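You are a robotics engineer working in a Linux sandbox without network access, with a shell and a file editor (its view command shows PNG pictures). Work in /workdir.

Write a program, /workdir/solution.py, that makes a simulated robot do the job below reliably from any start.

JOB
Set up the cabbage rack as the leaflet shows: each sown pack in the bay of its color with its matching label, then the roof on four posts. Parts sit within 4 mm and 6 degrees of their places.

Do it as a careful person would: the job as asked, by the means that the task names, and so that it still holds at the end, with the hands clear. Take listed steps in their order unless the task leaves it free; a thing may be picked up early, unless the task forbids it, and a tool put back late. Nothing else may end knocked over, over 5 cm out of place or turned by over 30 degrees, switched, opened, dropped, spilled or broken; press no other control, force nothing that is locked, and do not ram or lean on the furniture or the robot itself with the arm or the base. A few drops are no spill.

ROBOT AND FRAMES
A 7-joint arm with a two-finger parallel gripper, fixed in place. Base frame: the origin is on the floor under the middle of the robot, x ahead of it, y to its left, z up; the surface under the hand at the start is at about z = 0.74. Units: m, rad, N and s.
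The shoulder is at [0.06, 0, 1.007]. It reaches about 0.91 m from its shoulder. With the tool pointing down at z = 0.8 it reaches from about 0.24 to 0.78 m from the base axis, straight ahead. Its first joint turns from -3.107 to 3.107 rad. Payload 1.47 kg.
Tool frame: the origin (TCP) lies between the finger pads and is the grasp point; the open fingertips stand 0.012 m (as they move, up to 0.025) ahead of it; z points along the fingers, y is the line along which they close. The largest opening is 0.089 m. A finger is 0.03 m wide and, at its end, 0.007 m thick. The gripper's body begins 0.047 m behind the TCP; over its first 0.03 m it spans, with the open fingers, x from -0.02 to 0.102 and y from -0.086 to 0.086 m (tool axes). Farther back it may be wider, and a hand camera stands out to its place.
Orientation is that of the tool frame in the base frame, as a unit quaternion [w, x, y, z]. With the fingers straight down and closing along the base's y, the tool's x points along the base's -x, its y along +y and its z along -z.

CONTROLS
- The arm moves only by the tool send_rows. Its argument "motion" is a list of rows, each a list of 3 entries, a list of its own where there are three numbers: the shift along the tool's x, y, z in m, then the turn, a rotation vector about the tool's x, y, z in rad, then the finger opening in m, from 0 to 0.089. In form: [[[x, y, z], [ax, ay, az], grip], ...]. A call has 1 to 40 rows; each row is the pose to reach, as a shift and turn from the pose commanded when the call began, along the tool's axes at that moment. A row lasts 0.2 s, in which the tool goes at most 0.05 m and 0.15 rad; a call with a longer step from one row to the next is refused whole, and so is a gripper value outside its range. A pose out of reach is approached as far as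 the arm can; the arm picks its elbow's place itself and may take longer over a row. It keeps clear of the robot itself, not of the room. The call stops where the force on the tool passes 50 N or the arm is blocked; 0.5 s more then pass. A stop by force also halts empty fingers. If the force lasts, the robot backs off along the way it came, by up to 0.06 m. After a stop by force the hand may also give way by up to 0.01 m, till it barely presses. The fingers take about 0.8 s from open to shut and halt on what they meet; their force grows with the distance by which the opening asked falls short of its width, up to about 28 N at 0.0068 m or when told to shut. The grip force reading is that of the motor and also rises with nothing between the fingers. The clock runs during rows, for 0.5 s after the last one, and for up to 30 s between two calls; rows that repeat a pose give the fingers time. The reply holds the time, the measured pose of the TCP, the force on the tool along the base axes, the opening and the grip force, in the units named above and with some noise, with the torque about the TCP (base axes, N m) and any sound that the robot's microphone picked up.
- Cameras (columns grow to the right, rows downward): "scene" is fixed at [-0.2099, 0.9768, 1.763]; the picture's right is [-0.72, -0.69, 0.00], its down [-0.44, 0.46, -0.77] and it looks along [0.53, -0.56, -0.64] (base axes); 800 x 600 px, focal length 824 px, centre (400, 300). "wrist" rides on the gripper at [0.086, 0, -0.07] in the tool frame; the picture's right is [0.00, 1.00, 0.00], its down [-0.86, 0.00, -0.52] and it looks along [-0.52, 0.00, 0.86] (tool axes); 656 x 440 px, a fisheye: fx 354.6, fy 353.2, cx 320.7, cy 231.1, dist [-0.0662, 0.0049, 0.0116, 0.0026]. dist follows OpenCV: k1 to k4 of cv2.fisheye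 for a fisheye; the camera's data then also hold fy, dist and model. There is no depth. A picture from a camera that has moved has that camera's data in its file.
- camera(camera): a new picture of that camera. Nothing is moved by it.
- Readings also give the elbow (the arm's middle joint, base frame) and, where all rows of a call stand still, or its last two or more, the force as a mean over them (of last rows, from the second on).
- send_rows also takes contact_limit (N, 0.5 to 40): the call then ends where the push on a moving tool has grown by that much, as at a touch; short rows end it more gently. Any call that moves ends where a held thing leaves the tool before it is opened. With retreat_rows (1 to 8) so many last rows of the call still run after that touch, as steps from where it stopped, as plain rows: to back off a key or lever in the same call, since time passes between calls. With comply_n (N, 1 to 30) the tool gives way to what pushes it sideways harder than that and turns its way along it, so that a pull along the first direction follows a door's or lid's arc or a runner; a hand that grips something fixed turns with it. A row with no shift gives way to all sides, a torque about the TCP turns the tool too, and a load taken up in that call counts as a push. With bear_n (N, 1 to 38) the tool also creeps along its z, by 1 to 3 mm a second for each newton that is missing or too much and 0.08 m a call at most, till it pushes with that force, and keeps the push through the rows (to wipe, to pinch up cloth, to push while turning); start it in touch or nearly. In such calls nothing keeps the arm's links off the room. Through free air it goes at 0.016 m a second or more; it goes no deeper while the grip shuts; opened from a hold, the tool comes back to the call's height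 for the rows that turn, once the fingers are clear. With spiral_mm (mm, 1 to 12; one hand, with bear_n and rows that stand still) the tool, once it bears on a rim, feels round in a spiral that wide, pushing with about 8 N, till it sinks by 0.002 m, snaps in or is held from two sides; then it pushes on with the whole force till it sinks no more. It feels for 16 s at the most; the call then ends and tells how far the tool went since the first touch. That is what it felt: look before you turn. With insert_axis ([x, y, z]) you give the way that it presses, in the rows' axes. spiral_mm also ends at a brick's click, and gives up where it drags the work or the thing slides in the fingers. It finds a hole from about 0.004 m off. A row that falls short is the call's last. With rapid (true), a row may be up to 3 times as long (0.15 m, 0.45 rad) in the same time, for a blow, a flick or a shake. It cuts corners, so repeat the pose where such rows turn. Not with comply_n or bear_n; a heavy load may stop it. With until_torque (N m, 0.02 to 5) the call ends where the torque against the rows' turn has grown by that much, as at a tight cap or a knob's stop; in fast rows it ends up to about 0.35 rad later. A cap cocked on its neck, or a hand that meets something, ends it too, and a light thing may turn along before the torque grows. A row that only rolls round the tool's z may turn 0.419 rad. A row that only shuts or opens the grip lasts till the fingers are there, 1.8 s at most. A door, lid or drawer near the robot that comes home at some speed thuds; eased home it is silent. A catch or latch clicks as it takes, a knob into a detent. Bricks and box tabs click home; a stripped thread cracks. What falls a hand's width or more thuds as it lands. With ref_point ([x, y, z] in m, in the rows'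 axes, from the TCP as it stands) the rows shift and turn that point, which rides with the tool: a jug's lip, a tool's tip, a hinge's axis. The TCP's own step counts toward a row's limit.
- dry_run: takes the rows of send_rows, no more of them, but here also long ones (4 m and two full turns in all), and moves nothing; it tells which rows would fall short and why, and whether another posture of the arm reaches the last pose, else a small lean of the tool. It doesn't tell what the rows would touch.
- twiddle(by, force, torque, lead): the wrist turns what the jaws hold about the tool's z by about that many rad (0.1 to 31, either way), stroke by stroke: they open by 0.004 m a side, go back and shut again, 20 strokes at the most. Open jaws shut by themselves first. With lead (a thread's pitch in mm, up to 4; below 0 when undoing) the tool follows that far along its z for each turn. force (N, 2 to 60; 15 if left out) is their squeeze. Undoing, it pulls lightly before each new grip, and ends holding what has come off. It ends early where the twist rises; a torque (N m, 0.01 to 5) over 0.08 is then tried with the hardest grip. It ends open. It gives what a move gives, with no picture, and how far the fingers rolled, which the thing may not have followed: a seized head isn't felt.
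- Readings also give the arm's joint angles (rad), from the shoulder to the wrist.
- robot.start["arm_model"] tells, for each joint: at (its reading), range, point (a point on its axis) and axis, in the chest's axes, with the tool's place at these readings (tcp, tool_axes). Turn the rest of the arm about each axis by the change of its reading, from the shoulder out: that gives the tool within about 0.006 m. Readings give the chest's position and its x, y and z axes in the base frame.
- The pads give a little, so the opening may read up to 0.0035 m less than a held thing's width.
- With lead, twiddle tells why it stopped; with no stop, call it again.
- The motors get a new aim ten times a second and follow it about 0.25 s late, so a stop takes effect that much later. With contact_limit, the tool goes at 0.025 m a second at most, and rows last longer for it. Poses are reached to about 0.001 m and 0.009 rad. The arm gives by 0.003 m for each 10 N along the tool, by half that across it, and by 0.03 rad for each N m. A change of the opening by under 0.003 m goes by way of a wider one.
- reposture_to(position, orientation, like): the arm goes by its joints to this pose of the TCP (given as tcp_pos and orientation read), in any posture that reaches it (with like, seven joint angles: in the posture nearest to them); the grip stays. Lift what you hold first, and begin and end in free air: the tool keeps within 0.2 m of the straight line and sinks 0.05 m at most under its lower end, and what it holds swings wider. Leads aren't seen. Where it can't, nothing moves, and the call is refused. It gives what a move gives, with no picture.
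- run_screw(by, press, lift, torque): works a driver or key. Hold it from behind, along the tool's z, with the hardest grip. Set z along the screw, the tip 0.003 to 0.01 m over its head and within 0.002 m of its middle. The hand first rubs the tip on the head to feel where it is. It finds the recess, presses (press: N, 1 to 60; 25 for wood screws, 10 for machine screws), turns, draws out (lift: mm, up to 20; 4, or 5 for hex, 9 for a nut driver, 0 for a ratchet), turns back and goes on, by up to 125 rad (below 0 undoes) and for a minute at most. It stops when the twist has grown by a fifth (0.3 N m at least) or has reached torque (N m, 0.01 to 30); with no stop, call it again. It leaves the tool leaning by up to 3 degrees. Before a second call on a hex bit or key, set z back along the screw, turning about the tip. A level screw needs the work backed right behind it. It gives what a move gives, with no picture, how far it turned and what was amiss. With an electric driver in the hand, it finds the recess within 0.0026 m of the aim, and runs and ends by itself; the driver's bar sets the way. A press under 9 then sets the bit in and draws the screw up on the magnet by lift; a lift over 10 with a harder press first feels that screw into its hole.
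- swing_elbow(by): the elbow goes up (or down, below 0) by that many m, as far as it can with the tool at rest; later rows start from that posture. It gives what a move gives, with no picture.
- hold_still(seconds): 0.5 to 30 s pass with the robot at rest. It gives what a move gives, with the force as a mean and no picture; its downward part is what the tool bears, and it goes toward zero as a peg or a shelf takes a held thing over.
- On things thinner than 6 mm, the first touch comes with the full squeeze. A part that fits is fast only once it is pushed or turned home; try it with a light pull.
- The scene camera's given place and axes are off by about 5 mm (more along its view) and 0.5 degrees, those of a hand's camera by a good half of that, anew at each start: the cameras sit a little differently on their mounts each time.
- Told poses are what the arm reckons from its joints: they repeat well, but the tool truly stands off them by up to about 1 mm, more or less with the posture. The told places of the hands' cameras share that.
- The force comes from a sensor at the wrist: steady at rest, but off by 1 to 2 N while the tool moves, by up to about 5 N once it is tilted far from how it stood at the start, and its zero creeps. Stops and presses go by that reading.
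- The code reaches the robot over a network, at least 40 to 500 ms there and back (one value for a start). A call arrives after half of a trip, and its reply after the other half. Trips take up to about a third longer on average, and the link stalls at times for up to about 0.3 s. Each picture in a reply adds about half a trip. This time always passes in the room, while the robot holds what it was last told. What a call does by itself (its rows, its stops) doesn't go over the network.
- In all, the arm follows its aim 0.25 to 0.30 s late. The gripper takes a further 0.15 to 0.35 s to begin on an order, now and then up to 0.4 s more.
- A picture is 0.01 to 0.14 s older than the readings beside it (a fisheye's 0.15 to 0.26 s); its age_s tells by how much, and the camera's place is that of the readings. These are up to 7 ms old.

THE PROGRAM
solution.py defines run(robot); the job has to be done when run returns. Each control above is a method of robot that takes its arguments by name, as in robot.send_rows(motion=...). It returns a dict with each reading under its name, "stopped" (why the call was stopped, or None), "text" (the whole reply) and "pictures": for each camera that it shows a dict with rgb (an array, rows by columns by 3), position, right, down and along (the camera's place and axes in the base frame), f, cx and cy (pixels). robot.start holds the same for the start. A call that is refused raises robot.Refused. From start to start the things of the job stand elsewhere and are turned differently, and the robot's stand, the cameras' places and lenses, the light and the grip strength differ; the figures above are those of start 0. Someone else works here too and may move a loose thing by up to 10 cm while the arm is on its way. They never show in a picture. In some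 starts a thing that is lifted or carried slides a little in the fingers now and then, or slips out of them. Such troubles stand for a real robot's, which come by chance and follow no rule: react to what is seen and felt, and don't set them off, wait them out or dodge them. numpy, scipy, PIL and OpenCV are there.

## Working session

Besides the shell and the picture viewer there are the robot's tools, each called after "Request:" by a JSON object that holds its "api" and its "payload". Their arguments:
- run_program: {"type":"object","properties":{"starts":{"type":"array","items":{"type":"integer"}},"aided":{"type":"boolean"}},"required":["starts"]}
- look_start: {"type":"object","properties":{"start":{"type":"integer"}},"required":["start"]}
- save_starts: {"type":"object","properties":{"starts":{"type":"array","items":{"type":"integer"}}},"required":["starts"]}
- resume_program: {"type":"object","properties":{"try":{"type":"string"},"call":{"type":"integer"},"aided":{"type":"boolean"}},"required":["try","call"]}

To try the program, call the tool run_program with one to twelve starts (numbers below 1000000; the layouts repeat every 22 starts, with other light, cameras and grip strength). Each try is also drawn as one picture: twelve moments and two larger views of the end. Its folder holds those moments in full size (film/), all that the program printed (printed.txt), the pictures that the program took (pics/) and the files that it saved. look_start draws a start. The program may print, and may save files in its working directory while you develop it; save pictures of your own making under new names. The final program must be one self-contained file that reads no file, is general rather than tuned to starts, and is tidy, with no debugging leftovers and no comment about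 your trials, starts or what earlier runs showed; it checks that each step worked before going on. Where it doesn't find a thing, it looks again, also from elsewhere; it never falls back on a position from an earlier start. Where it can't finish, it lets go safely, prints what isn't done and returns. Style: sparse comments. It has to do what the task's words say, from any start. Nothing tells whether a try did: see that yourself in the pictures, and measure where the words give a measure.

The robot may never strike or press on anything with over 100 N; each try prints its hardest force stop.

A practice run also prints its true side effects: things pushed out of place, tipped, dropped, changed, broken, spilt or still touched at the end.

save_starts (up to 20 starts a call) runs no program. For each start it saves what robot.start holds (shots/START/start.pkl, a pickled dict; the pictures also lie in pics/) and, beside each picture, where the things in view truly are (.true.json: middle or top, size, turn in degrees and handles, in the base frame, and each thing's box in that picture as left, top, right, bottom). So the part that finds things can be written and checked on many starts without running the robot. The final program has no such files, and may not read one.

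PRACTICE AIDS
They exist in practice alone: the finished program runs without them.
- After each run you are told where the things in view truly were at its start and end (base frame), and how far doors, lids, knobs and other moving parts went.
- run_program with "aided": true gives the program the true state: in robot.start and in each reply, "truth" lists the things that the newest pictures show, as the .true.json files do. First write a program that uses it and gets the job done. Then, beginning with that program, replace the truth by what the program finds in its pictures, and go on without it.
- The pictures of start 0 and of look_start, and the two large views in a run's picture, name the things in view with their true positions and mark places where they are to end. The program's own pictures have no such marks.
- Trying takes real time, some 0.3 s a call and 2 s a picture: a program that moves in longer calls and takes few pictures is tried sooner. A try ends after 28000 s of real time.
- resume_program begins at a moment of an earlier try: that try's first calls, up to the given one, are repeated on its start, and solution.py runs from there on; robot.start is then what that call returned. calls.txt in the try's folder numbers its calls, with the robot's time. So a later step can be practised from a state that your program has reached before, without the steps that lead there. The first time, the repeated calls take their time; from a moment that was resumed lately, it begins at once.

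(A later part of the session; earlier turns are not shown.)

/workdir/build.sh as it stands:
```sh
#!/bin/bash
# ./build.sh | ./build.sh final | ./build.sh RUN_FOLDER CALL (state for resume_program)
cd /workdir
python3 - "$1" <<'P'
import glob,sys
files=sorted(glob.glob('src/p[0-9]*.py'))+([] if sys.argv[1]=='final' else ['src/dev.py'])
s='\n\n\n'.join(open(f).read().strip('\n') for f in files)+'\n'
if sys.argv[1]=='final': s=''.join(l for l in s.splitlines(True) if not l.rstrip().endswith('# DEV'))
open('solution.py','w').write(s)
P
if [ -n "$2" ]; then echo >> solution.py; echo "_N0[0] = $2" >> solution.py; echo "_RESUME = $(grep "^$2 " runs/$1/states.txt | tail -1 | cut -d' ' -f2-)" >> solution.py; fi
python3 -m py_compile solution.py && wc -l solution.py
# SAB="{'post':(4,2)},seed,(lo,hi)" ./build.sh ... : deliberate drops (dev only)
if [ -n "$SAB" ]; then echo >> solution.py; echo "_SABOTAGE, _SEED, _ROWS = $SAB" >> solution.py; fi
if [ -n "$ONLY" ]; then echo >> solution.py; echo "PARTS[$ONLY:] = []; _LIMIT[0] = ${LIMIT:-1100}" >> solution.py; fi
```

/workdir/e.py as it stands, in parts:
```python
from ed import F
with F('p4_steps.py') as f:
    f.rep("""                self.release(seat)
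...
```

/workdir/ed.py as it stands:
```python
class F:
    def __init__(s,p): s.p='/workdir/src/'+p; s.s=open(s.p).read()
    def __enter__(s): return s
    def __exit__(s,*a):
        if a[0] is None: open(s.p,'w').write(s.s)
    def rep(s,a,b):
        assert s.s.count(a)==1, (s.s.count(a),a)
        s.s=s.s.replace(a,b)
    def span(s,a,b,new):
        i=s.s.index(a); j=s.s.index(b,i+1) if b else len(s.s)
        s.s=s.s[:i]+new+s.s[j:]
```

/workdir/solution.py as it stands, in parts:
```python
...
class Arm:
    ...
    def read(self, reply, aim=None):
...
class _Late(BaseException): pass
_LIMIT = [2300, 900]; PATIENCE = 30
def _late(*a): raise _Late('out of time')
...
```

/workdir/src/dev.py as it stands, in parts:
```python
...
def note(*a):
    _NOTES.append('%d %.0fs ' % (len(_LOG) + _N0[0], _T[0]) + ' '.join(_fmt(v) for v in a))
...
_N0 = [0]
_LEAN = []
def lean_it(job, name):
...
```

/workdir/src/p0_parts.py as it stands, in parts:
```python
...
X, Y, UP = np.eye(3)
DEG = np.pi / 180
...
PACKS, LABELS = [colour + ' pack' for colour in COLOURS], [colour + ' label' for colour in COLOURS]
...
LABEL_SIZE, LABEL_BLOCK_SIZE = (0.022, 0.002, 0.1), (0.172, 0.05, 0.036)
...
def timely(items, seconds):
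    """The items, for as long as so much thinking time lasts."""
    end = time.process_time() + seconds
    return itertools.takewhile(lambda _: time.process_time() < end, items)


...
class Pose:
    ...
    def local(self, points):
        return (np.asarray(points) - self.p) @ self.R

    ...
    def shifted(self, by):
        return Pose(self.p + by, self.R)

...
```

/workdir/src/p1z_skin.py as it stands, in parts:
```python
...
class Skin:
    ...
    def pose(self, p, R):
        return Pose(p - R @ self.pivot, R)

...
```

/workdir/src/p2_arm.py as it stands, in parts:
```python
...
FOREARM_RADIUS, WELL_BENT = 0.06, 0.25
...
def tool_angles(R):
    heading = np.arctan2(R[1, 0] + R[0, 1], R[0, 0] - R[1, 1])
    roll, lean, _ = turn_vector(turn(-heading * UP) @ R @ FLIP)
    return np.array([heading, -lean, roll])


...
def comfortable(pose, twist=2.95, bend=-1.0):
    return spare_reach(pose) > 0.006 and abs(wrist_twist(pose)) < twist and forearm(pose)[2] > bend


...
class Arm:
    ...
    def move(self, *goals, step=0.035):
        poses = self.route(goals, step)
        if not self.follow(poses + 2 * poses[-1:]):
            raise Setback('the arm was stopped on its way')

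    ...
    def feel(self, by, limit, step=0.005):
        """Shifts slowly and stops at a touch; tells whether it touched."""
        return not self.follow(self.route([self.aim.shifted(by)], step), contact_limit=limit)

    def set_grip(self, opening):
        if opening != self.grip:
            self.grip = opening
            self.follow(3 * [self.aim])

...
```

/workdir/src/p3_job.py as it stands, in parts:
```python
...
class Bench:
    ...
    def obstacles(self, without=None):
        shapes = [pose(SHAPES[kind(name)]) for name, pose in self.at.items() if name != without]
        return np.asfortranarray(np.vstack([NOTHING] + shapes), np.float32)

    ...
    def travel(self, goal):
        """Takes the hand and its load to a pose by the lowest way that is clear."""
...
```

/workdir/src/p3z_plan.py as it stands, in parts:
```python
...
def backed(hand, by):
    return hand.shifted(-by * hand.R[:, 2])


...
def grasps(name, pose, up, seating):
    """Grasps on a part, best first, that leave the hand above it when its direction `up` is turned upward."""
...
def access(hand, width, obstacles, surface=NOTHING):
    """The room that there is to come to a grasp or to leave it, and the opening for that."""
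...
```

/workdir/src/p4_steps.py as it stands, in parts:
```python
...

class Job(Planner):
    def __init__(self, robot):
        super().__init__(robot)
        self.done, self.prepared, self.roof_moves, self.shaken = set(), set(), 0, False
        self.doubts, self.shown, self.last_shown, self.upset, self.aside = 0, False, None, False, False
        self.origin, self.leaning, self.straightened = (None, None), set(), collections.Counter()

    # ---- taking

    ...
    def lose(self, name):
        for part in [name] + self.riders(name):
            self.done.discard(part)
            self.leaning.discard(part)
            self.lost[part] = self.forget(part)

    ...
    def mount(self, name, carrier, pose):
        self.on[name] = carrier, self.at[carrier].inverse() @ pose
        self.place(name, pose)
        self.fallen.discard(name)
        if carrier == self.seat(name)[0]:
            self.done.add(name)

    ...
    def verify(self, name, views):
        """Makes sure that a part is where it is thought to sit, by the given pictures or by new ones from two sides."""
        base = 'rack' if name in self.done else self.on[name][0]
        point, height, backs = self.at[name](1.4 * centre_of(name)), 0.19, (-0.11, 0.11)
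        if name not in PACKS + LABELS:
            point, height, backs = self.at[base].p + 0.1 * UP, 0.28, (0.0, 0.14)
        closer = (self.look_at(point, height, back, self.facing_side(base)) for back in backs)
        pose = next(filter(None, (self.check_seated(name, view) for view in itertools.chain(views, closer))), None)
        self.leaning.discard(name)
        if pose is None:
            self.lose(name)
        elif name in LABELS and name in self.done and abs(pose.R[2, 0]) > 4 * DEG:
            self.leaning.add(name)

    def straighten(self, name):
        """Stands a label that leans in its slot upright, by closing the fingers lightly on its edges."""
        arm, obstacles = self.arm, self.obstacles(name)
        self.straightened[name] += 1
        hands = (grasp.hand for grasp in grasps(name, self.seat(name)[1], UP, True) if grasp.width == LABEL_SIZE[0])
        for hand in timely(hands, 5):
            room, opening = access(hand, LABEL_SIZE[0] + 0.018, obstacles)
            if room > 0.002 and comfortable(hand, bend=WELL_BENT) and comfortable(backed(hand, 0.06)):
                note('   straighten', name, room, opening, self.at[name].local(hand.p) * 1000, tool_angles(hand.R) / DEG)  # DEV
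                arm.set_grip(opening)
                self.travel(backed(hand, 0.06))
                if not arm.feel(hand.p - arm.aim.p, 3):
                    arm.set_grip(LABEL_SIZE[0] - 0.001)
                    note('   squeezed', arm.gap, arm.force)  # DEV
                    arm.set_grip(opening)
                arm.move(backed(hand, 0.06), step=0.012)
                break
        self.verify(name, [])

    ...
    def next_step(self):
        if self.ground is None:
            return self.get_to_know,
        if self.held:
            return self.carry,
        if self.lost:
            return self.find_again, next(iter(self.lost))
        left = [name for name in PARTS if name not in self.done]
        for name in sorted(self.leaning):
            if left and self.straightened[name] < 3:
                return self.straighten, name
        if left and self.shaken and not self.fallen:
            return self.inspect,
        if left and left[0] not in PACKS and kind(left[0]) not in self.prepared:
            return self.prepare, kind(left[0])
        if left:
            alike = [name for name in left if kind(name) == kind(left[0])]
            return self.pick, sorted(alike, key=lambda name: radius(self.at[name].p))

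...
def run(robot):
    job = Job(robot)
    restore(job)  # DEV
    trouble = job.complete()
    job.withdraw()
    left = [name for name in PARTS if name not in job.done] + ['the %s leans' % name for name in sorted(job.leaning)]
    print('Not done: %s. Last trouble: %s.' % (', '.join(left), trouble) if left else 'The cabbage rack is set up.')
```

View /workdir/tmp/a.png

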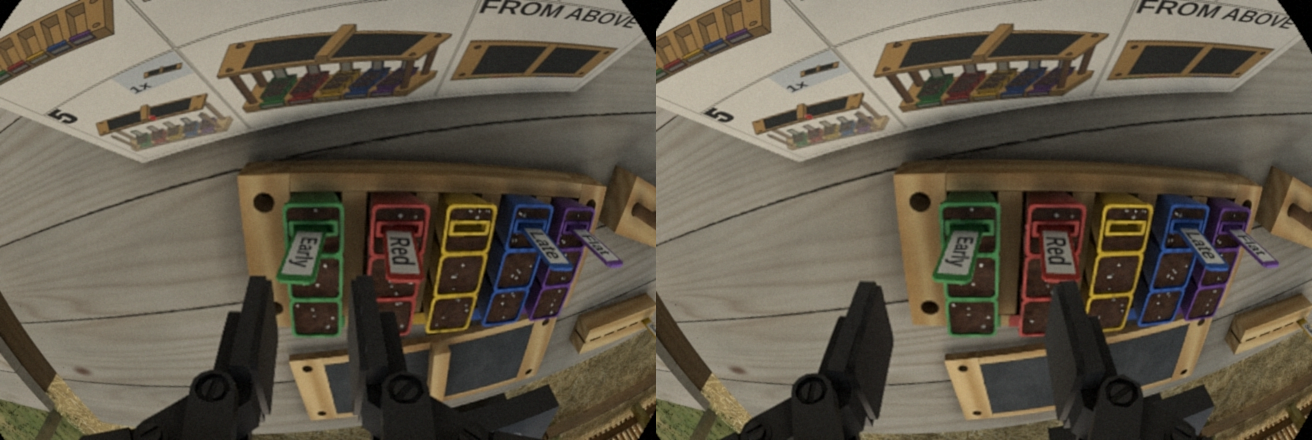

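```bash
cd /workdir && cp -r src old/src_047 && python - <<'P'
from ed import F
with F('p4_steps.py') as f:
    f.rep("self.origin, self.leaning, self.straightened = (None, None), set(), collections.Counter()","self.origin, self.straightened = (None, None), collections.Counter()")
    f.rep("""            self.leaning.discard(part)
""","")
    f.rep("""        self.leaning.discard(name)
        if pose is None:
            self.lose(name)
        elif name in LABELS and name in self.done and abs(pose.R[2, 0]) > 4 * DEG:
            self.leaning.add(name)
""","""        if pose is None:
            self.lose(name)
        elif name in LABELS and name in self.done:
            carrier, seat = self.seat(name)
            self.mount(name, carrier, pose if leans(pose) else seat)

    def leaning(self):
        return [name for name in LABELS if name in self.done and leans(self.at[name])]
""")
    f.rep("""class Job(Planner):""","""def leans(label):
    return abs(label.R[2, 0]) > 4 * DEG


class Job(Planner):""")
    f.rep("""        arm, obstacles = self.arm, self.obstacles(name)
        self.straightened[name] += 1
        hands = (grasp.hand for grasp in grasps(name, self.seat(name)[1], UP, True) if grasp.width == LABEL_SIZE[0])
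        for hand in timely(hands, 5):
            room, opening = access(hand, LABEL_SIZE[0] + 0.018, obstacles)
            if room > 0.002 and comfortable(hand, bend=WELL_BENT) and comfortable(backed(hand, 0.06)):
                note('   straighten', name, room, opening, self.at[name].local(hand.p) * 1000, tool_angles(hand.R) / DEG)  # DEV
                arm.set_grip(opening)
                self.travel(backed(hand, 0.06))
                if not arm.feel(hand.p - arm.aim.p, 3):
                    arm.set_grip(LABEL_SIZE[0] - 0.001)
                    note('   squeezed', arm.gap, arm.force)  # DEV
                    arm.set_grip(opening)
                arm.move(backed(hand, 0.06), step=0.012)
                break
""","""        arm, obstacles, seat = self.arm, self.obstacles(name), self.seat(name)[1]
        self.straightened[name] += 1
        overhang = seat.local(self.at[name](0.085 * UP))[0] * seat.R[:, 0]
        hands = (grasp.hand for grasp in grasps(name, seat, UP, True) if grasp.width == LABEL_SIZE[0])
        for hand in timely(hands, 5):
            astride = hand.shifted(overhang)
            room, opening = access(astride, LABEL_SIZE[0] + 0.005, obstacles)
            if room > 0.002 and comfortable(hand, bend=WELL_BENT) and comfortable(backed(astride, 0.06)):
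                note('   straighten', name, room, opening, seat.local(astride.p) * 1000, tool_angles(hand.R) / DEG)  # DEV
                arm.set_grip(opening)
                self.travel(backed(astride, 0.06))
                if not arm.feel(astride.p - arm.aim.p, 3) and not arm.feel(-overhang, 3, 0.003):
                    arm.set_grip(LABEL_SIZE[0] - 0.001)
                    note('   squeezed', arm.gap, arm.force)  # DEV
                    arm.set_grip(LABEL_SIZE[0] + 0.011)
                arm.move(backed(arm.aim, 0.06), step=0.012)
                break
""")
    f.rep("for name in sorted(self.leaning):","for name in self.leaning():")
    f.rep("for name in sorted(job.leaning)]","for name in job.leaning()]")
P
grep -n "leaning" src/*.py; sed -n 1,140p src/p3_job.py
```

```text
src/p1z_skin.py:135:    """The pose, lying or leaning as it may, in which the pictures best show a part near `centre`."""
src/p2_arm.py:169:                # A leaning hand that swings round may flip the wrist over or leave the reach, so it turns upright.
src/p4_steps.py:396:    def leaning(self):
src/p4_steps.py:475:        for name in self.leaning():
src/p4_steps.py:541:    left = [name for name in PARTS if name not in job.done] + ['the %s leans' % name for name in job.leaning()]
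# ---------------------------------------------------------------- the bench

Hold = collections.namedtuple('Hold', 'name pose grip')
NOTHING = np.zeros((0, 3))


def proven(name, quality, score, least=0.72):
    """Whether enough of a thing's edges and of its colours were found; plenty of the one makes up for the other."""
    return (quality > 0.5 and score > min(least, 1.5 - quality)) or (name in ('rack', 'roof') and quality > 0.3 and score > 0.85)


class Bench:
    """What is known of the things on the bench, and the looks and moves that keep clear of them."""

    def __init__(self, robot):
        self.robot, self.arm = robot, Arm(robot)
        self.grey, self.fix, self.ground = None, np.zeros(6), None
        self.at, self.bays, self.lost, self.fallen = {}, {}, {}, set()
        self.held, self.misses, self.stuck = None, 0, False
        self.on = {name: (block, Pose([x, 0, BLOCK_FLOOR]))
                   for block, names, seats in (('post block', POSTS, POST_SEATS), ('label block', LABELS, LABEL_SEATS))
                   for name, x in zip(names, seats)}

    def riders(self, name):
        direct = [rider for rider, (carrier, _) in self.on.items() if carrier == name]
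        return direct + [further for rider in direct for further in self.riders(rider)]

    def place(self, name, pose):
        """Notes a thing's pose, and with it that of all that it carries."""
        self.at[name] = pose
        if name in self.on:
            self.on[name] = self.on[name][0], self.at[self.on[name][0]].inverse() @ pose
        for rider, (carrier, where) in list(self.on.items()):
            if carrier == name:
                self.place(rider, pose @ where)

    def forget(self, name):
        self.on.pop(name, None)
        self.fallen.discard(name)
        return self.at.pop(name)

    def holes(self):
        """Which post stands in which hole of the rack."""
        return {post: np.hypot(*(HOLES - self.on[post][1].p[:2]).T).argmin() for post in self.riders('rack') if post in POSTS}

    def model(self, name, laden=True):
        riders = self.riders(name)
        if name == 'post block':
            return post_block_model([POSTS.index(post) for post in riders])
        if name == 'label block':
            return label_block_model()
        if name == 'rack':
            packs = [pack for pack in PACKS if pack in riders]
            model = rack_model([self.bays[pack] for pack in packs], self.holes().values())
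            for pack in packs if laden else ():
                model.include(pack_model(colour_of(pack)), self.on[pack][1], 0.25)
        elif name in PACKS + LABELS:
            model = (pack_model if name in PACKS else label_model)(colour_of(name))
        else:
            model = roof_model() if name == 'roof' else post_model()
        if name in ['rack'] + self.riders('rack') and name != 'roof':
            model.solids = [(self.at[name].inverse() @ self.at[rider], SIZES[kind(rider)]) for rider in self.riders('rack')]
        return model

    def obstacles(self, without=None):
        shapes = [pose(SHAPES[kind(name)]) for name, pose in self.at.items() if name != without]
        return np.asfortranarray(np.vstack([NOTHING] + shapes), np.float32)

    def room(self, pose, obstacles):
        least = clearance(pose, self.arm.gap, obstacles)
        if self.held:
            least = min(least, load_clearance(self.held.name, pose @ self.held.pose, obstacles, SAG[kind(self.held.name)]))
        return least

    @property
    def load(self):
        return self.arm.pose @ self.held.pose

    def travel(self, goal):
        """Takes the hand and its load to a pose by the lowest way that is clear."""
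        arm, obstacles = self.arm, self.obstacles()
        start = arm.aim
        ends = [self.room(pose, obstacles) for pose in (start, goal)]
        high, best = max(start.p[2], goal.p[2]), None
        for height, inward in [(None, 0)] + [(high + up, inward) for up in (0, 0.03, 0.06, 0.1, 0.15, 0.22) for inward in (0, 0.08, -0.1)]:
            goals = [goal]
            if height is not None:
                over = [within_reach(pose.shifted((height - pose.p[2]) * UP), min(0.01, spare_reach(pose))) for pose in (start, goal)]
                drawn = [within_reach(pose.shifted(-inward * heading_vector(azimuth(pose.p)))) for pose in over]
                goals = [over[0], *(drawn if inward else []), over[1], goal]
            poses = arm.route(goals, 0.015, 0.12)
            merit = min(spare_reach(pose) for pose in poses) - min(0.004, spare_reach(start), spare_reach(goal)) + 1e-4
            for pose in poses:
                if best is not None and merit < best[0]:
                    break
                wanted = min(0.012, *[end - 0.001 + 0.15 * np.hypot(*(pose.p - at.p)[:2]) for end, at in zip(ends, (start, goal))])
                merit = min(merit, self.room(pose, obstacles) - wanted)
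            if best is None or merit > best[0]:
                best = merit, goals
            if merit >= 0:
                break
        if best[0] < 0: note('   tight way', best[0], ends, goal.p)  # DEV
        self.stuck = best[0] < -0.008
        if self.stuck or ends[1] < 0.001:
            raise Setback('no clear way')
        arm.move(*best[1])

    def go_up(self):
        """Takes the hand up into free air; there an arm that has wound up or found no way on is set right."""
        arm, side = self.arm, azimuth(self.arm.aim.p)
        high = Pose(SHOULDER + 0.5 * heading_vector(side) + 0.13 * UP, tool(side))
        if arm.wound_up or self.stuck:
            with contextlib.suppress(Setback):
                self.travel(within_reach(Pose(high.p, arm.aim.R)))
            self.stuck = False
            return arm.unwind()
        self.travel(high)

    def limber_up(self):
        if (self.arm.wound_up or self.stuck) and (self.misses or not self.held):
            self.go_up()

    def look(self):
        picture = self.robot.camera(camera='wrist')['pictures']['wrist']
        return View(picture, self.grey, self.fix, self.arm.pose, self.arm.gap)

    def without_load(self, view):
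        if self.held:
            view.cover(self.load(SHAPES[kind(self.held.name)]))
        return view

    def look_at(self, point, height, back=0.0, heading=None):
        """A picture of a point from about `height` above it and `back` before it, or as near to that as can be."""
        heading = azimuth(point) if heading is None else heading
        self.limber_up()
        obstacles, options = self.obstacles(), []
        for further, higher, off in itertools.product(span(-0.24, 0.28, 0.04), (0, 0.04, 0.1, -0.04, 0.16), (0, -10, -20, 10)):
            eye = point + (height + higher) * UP - (back + further) * heading_vector(heading)
            R = tool(heading, np.arctan2(back + further, height + higher) + (24 + off) * DEG)
            options.append((abs(further) + max(higher, -2 * higher) + 0.002 * abs(off), Pose(eye - R @ CAMERA_AT, R)))
```

```bash
cd /workdir && ./build.sh && sed -i 's/^_LEAN = \[\]/_LEAN = [0]/' solution.py && sed -i 's/^_LIMIT = \[2300, 900\]/_LIMIT = [1400, 900]/' solution.py && grep -n "^_LIMIT\|^_LEAN" solution.py && python -m pyflakes solution.py 2>/dev/null | head
```

```text
2301 solution.py
2238:_LEAN = [0]
2283:_LIMIT = [1400, 900]; PATIENCE = 30
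```

Request:
{"api": "run_program", "payload": {"starts": [190,194,191,193,192,195], "aided": true}}

```text
start 190: the program ran to its end; ended at 848 s after 440 calls; force stops 0; side effects: none; picture: runs/048_start190/film.png
truly, at the start (base frame, m): rack base middle [0.617, 0.144, 0.76], turned -102.0 degrees; green cell pack middle [0.726, 0.54, 0.769], turned -89.0 degrees; green stake label middle [0.404, -0.197, 0.796], turned -96.0 degrees; red cell pack middle [0.454, 0.385, 0.769], turned -89.0 degrees; red stake label middle [0.414, -0.102, 0.796], turned -96.0 degrees; yellow cell pack middle [0.508, 0.5, 0.769], turned 17.0 degrees; yellow stake label middle [0.401, -0.229, 0.796], turned -96.0 degrees; blue cell pack middle [0.637, 0.435, 0.769], turned 29.0 degrees; blue stake label middle [0.408, -0.134, 0.796], turned -96.0 degrees; purple cell pack middle [0.385, 0.508, 0.769], turned 149.0 degrees; purple stake label middle [0.405, -0.165, 0.796], turned -96.0 degrees; roof post middle [0.618, -0.105, 0.849], turned -113.0 degrees; roof post middle [0.6, -0.149, 0.849], turned -113.0 degrees; roof post middle [0.581, -0.193, 0.849], turned -113.0 degrees; roof post middle [0.562, -0.237, 0.849], turned -113.0 degrees; rack roof middle [0.416, 0.153, 0.757], turned -93.0 degrees
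truly, at the end (base frame, m): rack base middle [0.617, 0.144, 0.76], turned -102.0 degrees; green cell pack middle [0.642, 0.259, 0.779], turned -101.0 degrees; green stake label middle [0.683, 0.25, 0.822], turned -101.0 degrees; red cell pack middle [0.627, 0.201, 0.779], turned -101.0 degrees; red stake label middle [0.671, 0.192, 0.822], turned -101.0 degrees; yellow cell pack middle [0.618, 0.144, 0.779], turned -102.0 degrees; yellow stake label middle [0.661, 0.135, 0.822], turned -102.0 degrees; blue cell pack middle [0.605, 0.086, 0.779], turned -102.0 degrees; blue stake label middle [0.647, 0.079, 0.822], turned -102.0 degrees; purple cell pack middle [0.594, 0.032, 0.779], turned -102.0 degrees; purple stake label middle [0.635, 0.024, 0.822], turned -102.0 degrees; roof post middle [0.534, 0.002, 0.853], turned -102.0 degrees; roof post middle [0.597, 0.307, 0.853], turned -87.0 degrees; roof post middle [0.636, -0.02, 0.853], turned -117.0 degrees; roof post middle [0.699, 0.287, 0.853], turned -87.0 degrees; rack roof middle [0.618, 0.144, 0.952], turned -102.0 degrees
The cabbage rack is set up.

start 194: the program ran to its end; ended at 712 s after 354 calls; force stops 0; side effects: none; picture: runs/048_start194/film.png
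truly, at the start (base frame, m): rack base middle [0.609, 0.192, 0.76], turned -77.0 degrees; green cell pack middle [0.664, 0.538, 0.769], turned -79.0 degrees; green stake label middle [0.436, -0.145, 0.796], turned -92.0 degrees; red cell pack middle [0.41, 0.422, 0.769], turned -60.0 degrees; red stake label middle [0.44, -0.049, 0.796], turned -92.0 degrees; yellow cell pack middle [0.51, 0.644, 0.769], turned -31.0 degrees; yellow stake label middle [0.435, -0.177, 0.796], turned -92.0 degrees; blue cell pack middle [0.613, 0.459, 0.769], turned -80.0 degrees; blue stake label middle [0.436, -0.081, 0.796], turned -92.0 degrees; purple cell pack middle [0.407, 0.563, 0.769], turned 171.0 degrees; purple stake label middle [0.435, -0.113, 0.796], turned -92.0 degrees; roof post middle [0.633, -0.09, 0.849], turned -113.0 degrees; roof post middle [0.614, -0.134, 0.849], turned -113.0 degrees; roof post middle [0.595, -0.178, 0.849], turned -113.0 degrees; roof post middle [0.576, -0.222, 0.849], turned -113.0 degrees; rack roof middle [0.398, 0.178, 0.757], turned -88.0 degrees
truly, at the end (base frame, m): rack base middle [0.61, 0.192, 0.76], turned -77.0 degrees; green cell pack middle [0.583, 0.306, 0.779], turned -77.0 degrees; green stake label middle [0.624, 0.317, 0.822], turned -77.0 degrees; red cell pack middle [0.596, 0.247, 0.779], turned -77.0 degrees; red stake label middle [0.638, 0.257, 0.822], turned -77.0 degrees; yellow cell pack middle [0.611, 0.192, 0.779], turned -77.0 degrees; yellow stake label middle [0.654, 0.203, 0.822], turned -77.0 degrees; blue cell pack middle [0.622, 0.133, 0.779], turned -77.0 degrees; purple cell pack middle [0.635, 0.077, 0.779], turned -77.0 degrees; roof post middle [0.594, 0.027, 0.853], turned -107.0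 degrees; roof post middle [0.523, 0.332, 0.853], turned -78.0 degrees; roof post middle [0.695, 0.051, 0.853], turned -108.0 degrees; roof post middle [0.625, 0.355, 0.853], turned -77.0 degrees; rack roof middle [0.61, 0.192, 0.952], turned -77.0 degrees; leaflet middle [0.856, 0.204, 0.873], turned -93.0 degrees
The cabbage rack is set up.

start 191: the program ran to its end; ended at 986 s after 524 calls; force stops 0; side effects: none; picture: runs/048_start191/film.png
truly, at the start (base frame, m): rack base middle [0.437, 0.401, 0.76], turned -46.0 degrees; green cell pack middle [0.254, 0.587, 0.769], turned -62.0 degrees; green stake label middle [0.568, 0.069, 0.796], turned -68.0 degrees; red cell pack middle [0.13, 0.424, 0.769], turned 120.0 degrees; red stake label middle [0.531, 0.158, 0.796], turned -68.0 degrees; yellow cell pack middle [0.091, 0.619, 0.769], turned -13.0 degrees; yellow stake label middle [0.58, 0.04, 0.796], turned -68.0 degrees; blue cell pack middle [0.139, 0.8, 0.769], turned -68.0 degrees; blue stake label middle [0.541, 0.128, 0.796], turned -68.0 degrees; purple cell pack middle [0.044, 0.505, 0.769], turned -125.0 degrees; purple stake label middle [0.553, 0.098, 0.796], turned -68.0 degrees; roof post middle [0.617, 0.198, 0.849], turned -41.0 degrees; roof post middle [0.654, 0.166, 0.849], turned -41.0 degrees; roof post middle [0.69, 0.135, 0.849], turned -41.0 degrees; roof post middle [0.727, 0.104, 0.849], turned -41.0 degrees; rack roof middle [0.309, 0.273, 0.757], turned -51.0 degrees
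truly, at the end (base frame, m): rack base middle [0.447, 0.392, 0.76], turned -44.0 degrees; green cell pack middle [0.364, 0.472, 0.779], turned -45.0 degrees; green stake label middle [0.393, 0.503, 0.822], turned -45.0 degrees; red cell pack middle [0.407, 0.433, 0.779], turned -44.0 degrees; red stake label middle [0.438, 0.464, 0.822], turned -44.0 degrees; yellow cell pack middle [0.447, 0.394, 0.779], turned -44.0 degrees; yellow stake label middle [0.478, 0.426, 0.822], turned -44.0 degrees; blue cell pack middle [0.49, 0.352, 0.779], turned -44.0 degrees; blue stake label middle [0.519, 0.384, 0.822], turned -44.0 degrees; purple cell pack middle [0.532, 0.31, 0.779], turned -44.0 degrees; purple stake label middle [0.561, 0.342, 0.822], turned -44.0 degrees; roof post middle [0.371, 0.537, 0.853], turned 1.0 degrees; roof post middle [0.595, 0.32, 0.853], turned -29.0 degrees; roof post middle [0.299, 0.462, 0.853], turned 2.0 degrees; roof post middle [0.523, 0.246, 0.853], turned -14.0 degrees; rack roof middle [0.448, 0.392, 0.952], turned -44.0 degrees
The cabbage rack is set up.

start 193: the program ran to its end; ended at 619 s after 343 calls; force stops 0; side effects: none; picture: runs/048_start193/film.png
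truly, at the start (base frame, m): rack base middle [0.662, 0.159, 0.76], turned -92.0 degrees; green cell pack middle [0.694, 0.498, 0.769], turned -88.0 degrees; green stake label middle [0.579, -0.163, 0.796], turned -90.0 degrees; red cell pack middle [0.433, 0.384, 0.769], turned -87.0 degrees; red stake label middle [0.58, -0.067, 0.796], turned -90.0 degrees; yellow cell pack middle [0.596, 0.609, 0.769], turned -109.0 degrees; yellow stake label middle [0.579, -0.195, 0.796], turned -90.0 degrees; blue cell pack middle [0.722, 0.417, 0.769], turned -110.0 degrees; blue stake label middle [0.577, -0.099, 0.796], turned -90.0 degrees; purple cell pack middle [0.457, 0.503, 0.769], turned -137.0 degrees; purple stake label middle [0.577, -0.131, 0.796], turned -90.0 degrees; roof post middle [0.671, -0.107, 0.849], turned -74.0 degrees; roof post middle [0.684, -0.153, 0.849], turned -74.0 degrees; roof post middle [0.698, -0.199, 0.849], turned -74.0 degrees; roof post middle [0.711, -0.245, 0.849], turned -74.0 degrees; rack roof middle [0.461, 0.165, 0.757], turned -92.0 degrees
truly, at the end (base frame, m): rack base middle [0.662, 0.159, 0.76], turned -92.0 degrees; green cell pack middle [0.668, 0.273, 0.779], turned -92.0 degrees; green stake label middle [0.711, 0.272, 0.822], turned 88.0 degrees; red cell pack middle [0.665, 0.218, 0.779], turned -92.0 degrees; yellow cell pack middle [0.661, 0.159, 0.779], turned -92.0 degrees; blue cell pack middle [0.661, 0.1, 0.779], turned -92.0 degrees; purple cell pack middle [0.658, 0.044, 0.779], turned -92.0 degrees; roof post middle [0.719, 0.313, 0.853], turned -31.0 degrees; roof post middle [0.708, 0.001, 0.853], turned -61.0 degrees; roof post middle [0.615, 0.317, 0.853], turned -31.0 degrees; roof post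 middle [0.604, 0.004, 0.853], turned -62.0 degrees; rack roof middle [0.663, 0.159, 0.952], turned -92.0 degrees
The cabbage rack is set up.

start 192: the program ran to its end; ended at 739 s after 366 calls; force stops 0; side effects: none; picture: runs/048_start192/film.png
truly, at the start (base frame, m): rack base middle [0.545, 0.187, 0.76], turned -89.0 degrees; green cell pack middle [0.508, 0.581, 0.769], turned -104.0 degrees; green stake label middle [0.348, -0.115, 0.796], turned -87.0 degrees; red cell pack middle [0.351, 0.437, 0.769], turned -100.0 degrees; red stake label middle [0.343, -0.019, 0.796], turned -87.0 degrees; yellow cell pack middle [0.54, 0.719, 0.769], turned -77.0 degrees; yellow stake label middle [0.349, -0.147, 0.796], turned -87.0 degrees; blue cell pack middle [0.591, 0.439, 0.769], turned -87.0 degrees; blue stake label middle [0.342, -0.051, 0.796], turned -87.0 degrees; purple cell pack middle [0.348, 0.605, 0.769], turned 26.0 degrees; purple stake label middle [0.344, -0.083, 0.796], turned -87.0 degrees; roof post middle [0.557, -0.05, 0.849], turned -83.0 degrees; roof post middle [0.563, -0.098, 0.849], turned -83.0 degrees; roof post middle [0.568, -0.146, 0.849], turned -83.0 degrees; roof post middle [0.574, -0.193, 0.849], turned -83.0 degrees; rack roof middle [0.363, 0.203, 0.757], turned -85.0 degrees
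truly, at the end (base frame, m): rack base middle [0.545, 0.187, 0.76], turned -89.0 degrees; green cell pack middle [0.544, 0.304, 0.779], turned -88.0 degrees; red cell pack middle [0.545, 0.245, 0.779], turned -90.0 degrees; yellow cell pack middle [0.546, 0.188, 0.779], turned -89.0 degrees; blue cell pack middle [0.546, 0.129, 0.779], turned -88.0 degrees; purple cell pack middle [0.548, 0.072, 0.779], turned -90.0 degrees; purple stake label middle [0.591, 0.072, 0.822], turned -89.0 degrees; roof post middle [0.594, 0.344, 0.853], turned -29.0 degrees; roof post middle [0.599, 0.032, 0.853], turned -59.0 degrees; roof post middle [0.49, 0.343, 0.853], turned -28.0 degrees; roof post middle [0.495, 0.031, 0.853], turned -59.0 degrees; rack roof middle [0.546, 0.187, 0.952], turned -89.0 degrees; leaflet middle [0.788, 0.108, 0.873], turned -84.0 degrees
The cabbage rack is set up.

start 195: the program ran to its end; ended at 754 s after 340 calls; force stops 0; side effects: none; picture: runs/048_start195/film.png
truly, at the start (base frame, m): rack base middle [0.612, 0.099, 0.76], turned -90.0 degrees; green cell pack middle [0.61, 0.408, 0.769], turned -97.0 degrees; green stake label middle [0.493, -0.27, 0.796], turned -91.0 degrees; red cell pack middle [0.452, 0.329, 0.769], turned 74.0 degrees; red stake label middle [0.494, -0.174, 0.796], turned -91.0 degrees; yellow cell pack middle [0.593, 0.54, 0.769], turned 114.0 degrees; yellow stake label middle [0.492, -0.302, 0.796], turned -91.0 degrees; blue cell pack middle [0.597, 0.342, 0.769], turned 91.0 degrees; blue stake label middle [0.491, -0.206, 0.796], turned -91.0 degrees; purple cell pack middle [0.414, 0.505, 0.769], turned 11.0 degrees; purple stake label middle [0.491, -0.238, 0.796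], turned -91.0 degrees; roof post middle [0.619, -0.201, 0.849], turned -104.0 degrees; roof post middle [0.607, -0.247, 0.849], turned -104.0 degrees; roof post middle [0.596, -0.294, 0.849], turned -104.0 degrees; roof post middle [0.584, -0.34, 0.849], turned -104.0 degrees; rack roof middle [0.431, 0.087, 0.757], turned -94.0 degrees
truly, at the end (base frame, m): rack base middle [0.612, 0.099, 0.76], turned -90.0 degrees; green cell pack middle [0.614, 0.215, 0.779], turned -90.0 degrees; green stake label middle [0.655, 0.215, 0.822], turned -89.0 degrees; red cell pack middle [0.613, 0.158, 0.779], turned -90.0 degrees; yellow cell pack middle [0.612, 0.1, 0.779], turned -90.0 degrees; blue cell pack middle [0.612, 0.039, 0.779], turned -90.0 degrees; purple cell pack middle [0.611, -0.015, 0.779], turned -90.0 degrees; roof post middle [0.664, 0.255, 0.853], turned -45.0 degrees; roof post middle [0.663, -0.057, 0.853], turned -75.0 degrees; roof post middle [0.56, 0.255, 0.853], turned -30.0 degrees; roof post middle [0.559, -0.057, 0.853], turned -76.0 degrees; rack roof middle [0.613, 0.1, 0.952], turned -90.0 degrees; leaflet middle [0.828, 0.184, 0.873], turned -95.0 degrees
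The cabbage rack is set up.
```

```bash
cd /workdir; python tend.py 048 2>&1 | tail -30; for s in 190 191 192 193 194 195; do echo "== $s"; grep -E "straighten|squeezed|SETBACK|CRASH|LOST|STOP|nudge" runs/048_start$s/notes.txt | grep -v "STEP straighten" | cut -c1-150; done
```

```text
{'name': 'green stake label', 'centre': [0.683, 0.25, 0.822], 'size': [0.022, 0.002, 0.1], 'yaw': -101.0, 'tilt': 2, 'foot_top_z': [0.772, 0.872]}
pack x y yaw | label in pack x y | label in rack x y | tilt
green 6 mean [-0.2  0.8  0.2 -0.3 -0.7 -0.6  0.1  1. ] sd [1.2 1.  0.7 0.9 0.9 1.3 1.3 0.8] max pack 2.7 inpack 2.2 inrack 3.0, >3.5: 0 >4: 0
red 6 mean [0.  0.2 0.  0.1 0.1 0.1 0.3 0.7] sd [0.8 1.4 0.6 0.6 1.2 0.9 1.4 0.9] max pack 2.1 inpack 2.4 inrack 2.8, >3.5: 0 >4: 0
yellow 6 mean [-0.6  0.6  0.  -0.3  0.4 -0.9  1.   1.5] sd [0.6 0.8 0.  0.7 0.9 0.7 1.6 0.8] max pack 2.0 inpack 1.6 inrack 3.1, >3.5: 0 >4: 0
blue 6 mean [ 1.2  0.1  0.2 -1.1 -0.5 -0.1 -0.4  0.3] sd [0.7 0.9 0.4 0.5 0.4 0.8 1.  0.7] max pack 2.7 inpack 2.0 inrack 2.5, >3.5: 0 >4: 0
purple 6 mean [-0.3 -0.1 -0.2 -0.5 -0.1 -0.7 -0.2  0.7] sd [1.6 0.9 0.4 0.7 0.7 1.2 0.9 0.9] max pack 2.3 inpack 1.6 inrack 2.5, >3.5: 0 >4: 0
(array([0., 1., 2.]), array([16,  3, 11]))
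== 190
251 485s    straighten purple label 0.012 0.051 [5.89 -0.0537 93] [-11.4 0 1.04]
256 495s    squeezed 0.022 [-0.1 -0.1 0.2]
279 542s    straighten green label 0.00981 0.051 [-10.4 0.0357 93] [-11.6 0 0.376]
284 552s    squeezed 0.022 [0.2 0.4 0.3]
307 597s    straighten yellow label 0.0085 0.044 [-7.16 0.0995 93] [-11.6 -0 0.014]
312 607s    squeezed 0.022 [0.1 0 0.1]
396 770s    straighten red label 0.0055 0.038 [-7.55 0.0319 93] [-10.5 0 1.41]
401 781s    squeezed 0.022 [0.2 0.4 0.8]
405 787s    straighten blue label 0.00673 0.044 [-6.35 -0.0475 93] [-11.6 0 1.09]
410 797s    squeezed 0.022 [0.3 0.4 0.4]
== 191
24 59s    STOP stopped in row 13: the held thing left the tool; the commanded pose is now the measured one [0.22 0.45 0.862] [0.398 0.445 0.863] [0.6 
24 59s SETBACK the arm was stopped on its way
25 60s LOST red pack [0.22 0.45 0.805]
136 261s    STOP stopped in row 12: the held thing left the tool; the commanded pose is now the measured one [0.324 0.514 0.893] [0.437 0.402 0.863] [
136 261s SETBACK the arm was stopped on its way
137 262s LOST yellow pack [0.319 0.518 0.836]
179 340s    STOP None [0.234 0.508 0.829] [0.24 0.505 0.826] [-7.4 6.2 5] 0.0655 [-0.08 0.983 1.1 2.06 0.401 0.66 -1.98]
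181 343s    STOP None [0.233 0.468 1.13] [0.222 0.473 1.14] [-0.3 -0.1 -0.1] 0.0655 [-0.634 0.595 1.74 1.94 0.552 1.12 -1.57]
212 403s    STOP stopped in row 39: the held thing left the tool; the commanded pose is now the measured one [0.179 0.625 0.823] [0.18 0.624 0.818] [0
212 403s SETBACK the arm was stopped on its way
213 404s LOST blue pack [0.17 0.631 0.77]
338 650s    straighten purple label 0.0104 0.051 [-6.83 0.0358 93] [45.6 -0 0.88]
343 660s    squeezed 0.022 [-0.9 0 0.1]
386 743s    straighten yellow label 0.00275 0.0325 [7.12 0.0361 93] [46.1 0 -0.17]
391 752s    squeezed 0.022 [-1.1 -0.1 0.1]
477 912s    straighten blue label 0.00596 0.044 [-7.74 -0.0121 93] [46.1 -0 0.693]
482 923s    squeezed 0.022 [-1.1 0.2 -0.4]
499 948s    STOP stopped in row 9: the held thing left the tool; the commanded pose is now the measured one [0.309 0.273 1.01] [0.448 0.394 1.02] [-1.
499 948s SETBACK the arm was stopped on its way
500 949s LOST roof [0.31 0.273 0.971]
== 192
178 366s    straighten purple label 0.012 0.051 [5.37 0.0367 93] [0.756 -0 0.188]
183 376s    squeezed 0.022 [-0.2 0.4 1.3]
206 424s    straighten green label 0.012 0.051 [-9.13 0.0323 93] [1.12 0 0.856]
211 435s    squeezed 0.022 [-0.1 0.3 1.3]
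237 488s    straighten yellow label 0.00206 0.0325 [8.86 0.0579 93] [1.26 0 0.0223]
242 498s    squeezed 0.022 [-0.1 0.3 1.1]
300 616s    STOP None [0.493 0.343 0.944] [0.491 0.341 0.936] [-0.6 -0.3 11.6] 0.016 [0.394 0.113 0.291 2.08 -0.103 0.67 0.213]
304 622s    STOP None [0.492 0.343 0.944] [0.491 0.342 0.935] [-0.6 -0.3 11.5] 0.016 [0.394 0.112 0.291 2.08 -0.103 0.67 0.216]
333 678s    straighten blue label 0.00584 0.044 [-7.47 0.0542 93] [2.06 -0 0.947]
338 689s    squeezed 0.022 [0 0.5 1.2]
== 193
199 359s    STOP None [0.71 0.282 0.858] [0.712 0.287 0.916] [0.3 0.3 -0.3] 0.026 [0.374 1.22 0.278 0.447 -0.339 1.53 -1.05]
220 402s    straighten yellow label 0.0064 0.044 [-6.72 0.0848 93] [-1.81 0 0.0694]
225 411s    squeezed 0.022 [0.5 0.1 -0.1]
263 478s    STOP None [0.71 0.0005 0.944] [0.708 0.0007 0.935] [-0.3 -0.1 9.8] 0.016 [0.012 0.426 -0.012 1.64 -0.003 0.794 0.031]
311 567s    straighten blue label 0.0055 0.038 [-8.13 0.0877 93] [-2 -0 0.82]
316 578s    squeezed 0.022 [0.4 0.1 -0.2]
== 194
174 349s    straighten purple label 0.00275 0.0325 [-6.98 0.0362 93] [12.8 -0 0.83]
179 360s    squeezed 0.022 [0 -0.3 0.4]
204 413s    straighten green label 0.00651 0.044 [5.91 0.0561 93] [13.2 0 1.12]
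209 424s    squeezed 0.022 [0.1 -0.5 0.1]
233 472s    straighten yellow label 0.0055 0.038 [-7.14 0.0702 93] [13 0 0.108]
238 482s    squeezed 0.022 [0.1 -0.2 0.4]
322 654s    straighten blue label 0.00285 0.038 [8.53 0.0368 93] [13.4 -0 0.683]
327 665s    squeezed 0.022 [0.2 -0.1 0.2]
== 195
192 436s    straighten green label 0.012 0.051 [-9.59 -0.0557 93] [0.261 -0 0.928]
197 448s    squeezed 0.022 [0.2 -0.2 0.5]
221 502s    straighten yellow label 0.00648 0.044 [-8.84 -0.0871 93] [-0.0061 0 0.869]
226 514s    squeezed 0.022 [0 -0.3 0.4]
308 692s    straighten blue label 0.00628 0.044 [-7.74 -0.0282 93] [-0.141 -0 1.23]
313 704s    squeezed 0.022 [0.1 -0.2 0.4]
```

```bash
cd /workdir && ./build.sh final && rm -rf old/src_049 && cp -r src old/src_049 && cp solution.py old/solution_049.py && grep -cE 'note\(|DEV|truth|sabotage|lean_it|checkpoint|open\(|traceback' solution.py; grep -n "print(" solution.py; grep -n "#" solution.py | cut -c1-190; python - <<'P'
import ast,re
s=open('/workdir/solution.py').read()
t=ast.parse(s)
names=[n.name for n in ast.walk(t) if isinstance(n,(ast.FunctionDef,ast.ClassDef))]
names+=[x.id for n in t.body if isinstance(n,ast.Assign) for tg in n.targets for x in ast.walk(tg) if isinstance(x,ast.Name)]
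print('unused:',[n for n in set(names) if len(re.findall(r'\b'+n+r'\b',s))<2])
print(max(map(len,s.splitlines())))
P
```

```text
2173 solution.py
0
2173:    print('Not done: %s. Last trouble: %s.' % (', '.join(left), trouble) if left else 'The cabbage rack is set up.')
13:# ---------------------------------------------------------------- geometry
24:# Every part has its origin in the middle of its foot; the rack's +y is its back, a pack's +y its slot end.
165:# The ways that a part can lie, as its upward direction; the later a group, the more regrasps it takes.
210:# ---------------------------------------------------------------- pictures
212:# Tones are log(R/G), log(B/G) in a picture whose bench top has been made grey.
342:# ---------------------------------------------------------------- models
612:# ---------------------------------------------------------------- parts in any pose
831:# ---------------------------------------------------------------- the arm
967:        # Rows count from the commanded pose, which is not told; it is followed here and drawn toward the readings.
998:                # A leaning hand that swings round may flip the wrist over or leave the reach, so it turns upright.
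1053:# ---------------------------------------------------------------- the bench
1231:            # The packs have play in their bays, so the rack's own edges decide.
1394:# ---------------------------------------------------------------- grasps
1396:# A grip: the lines along which the fingers may close, the width there, the opening asked for, and places for the pads.
1405:# A socket: its depth, how near to its floor counts as in, the turns that fit, how far before it the part waits,
1406:# and the forces that stop the part at the rim and further down.
1462:        # Fingertips that stand flat on the bench ride up over a label; their corners catch it.
1619:            # A post rolls out from under a finger.
1622:            # A pack that is wedged in a bay comes out over the wall that it leans on.
1652:# ---------------------------------------------------------------- the job
1654:# How far a part may have slid in the fingers, along and about the tool's axes.
1657:# A label either stands on its blunt tip or has tipped against one end of its slot.
1680:    # ---- taking
1698:        # Taking other packs first makes room for a fallen one, unless that is in their way.
1797:    # ---- the part in the hand
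1821:            # A label that is held by its faces shows only its edge: that tells whether it has slid, but not how.
1893:    # ---- placing
1995:    # ---- checking
unused: ['__call__', '__matmul__', 'run']
157
```

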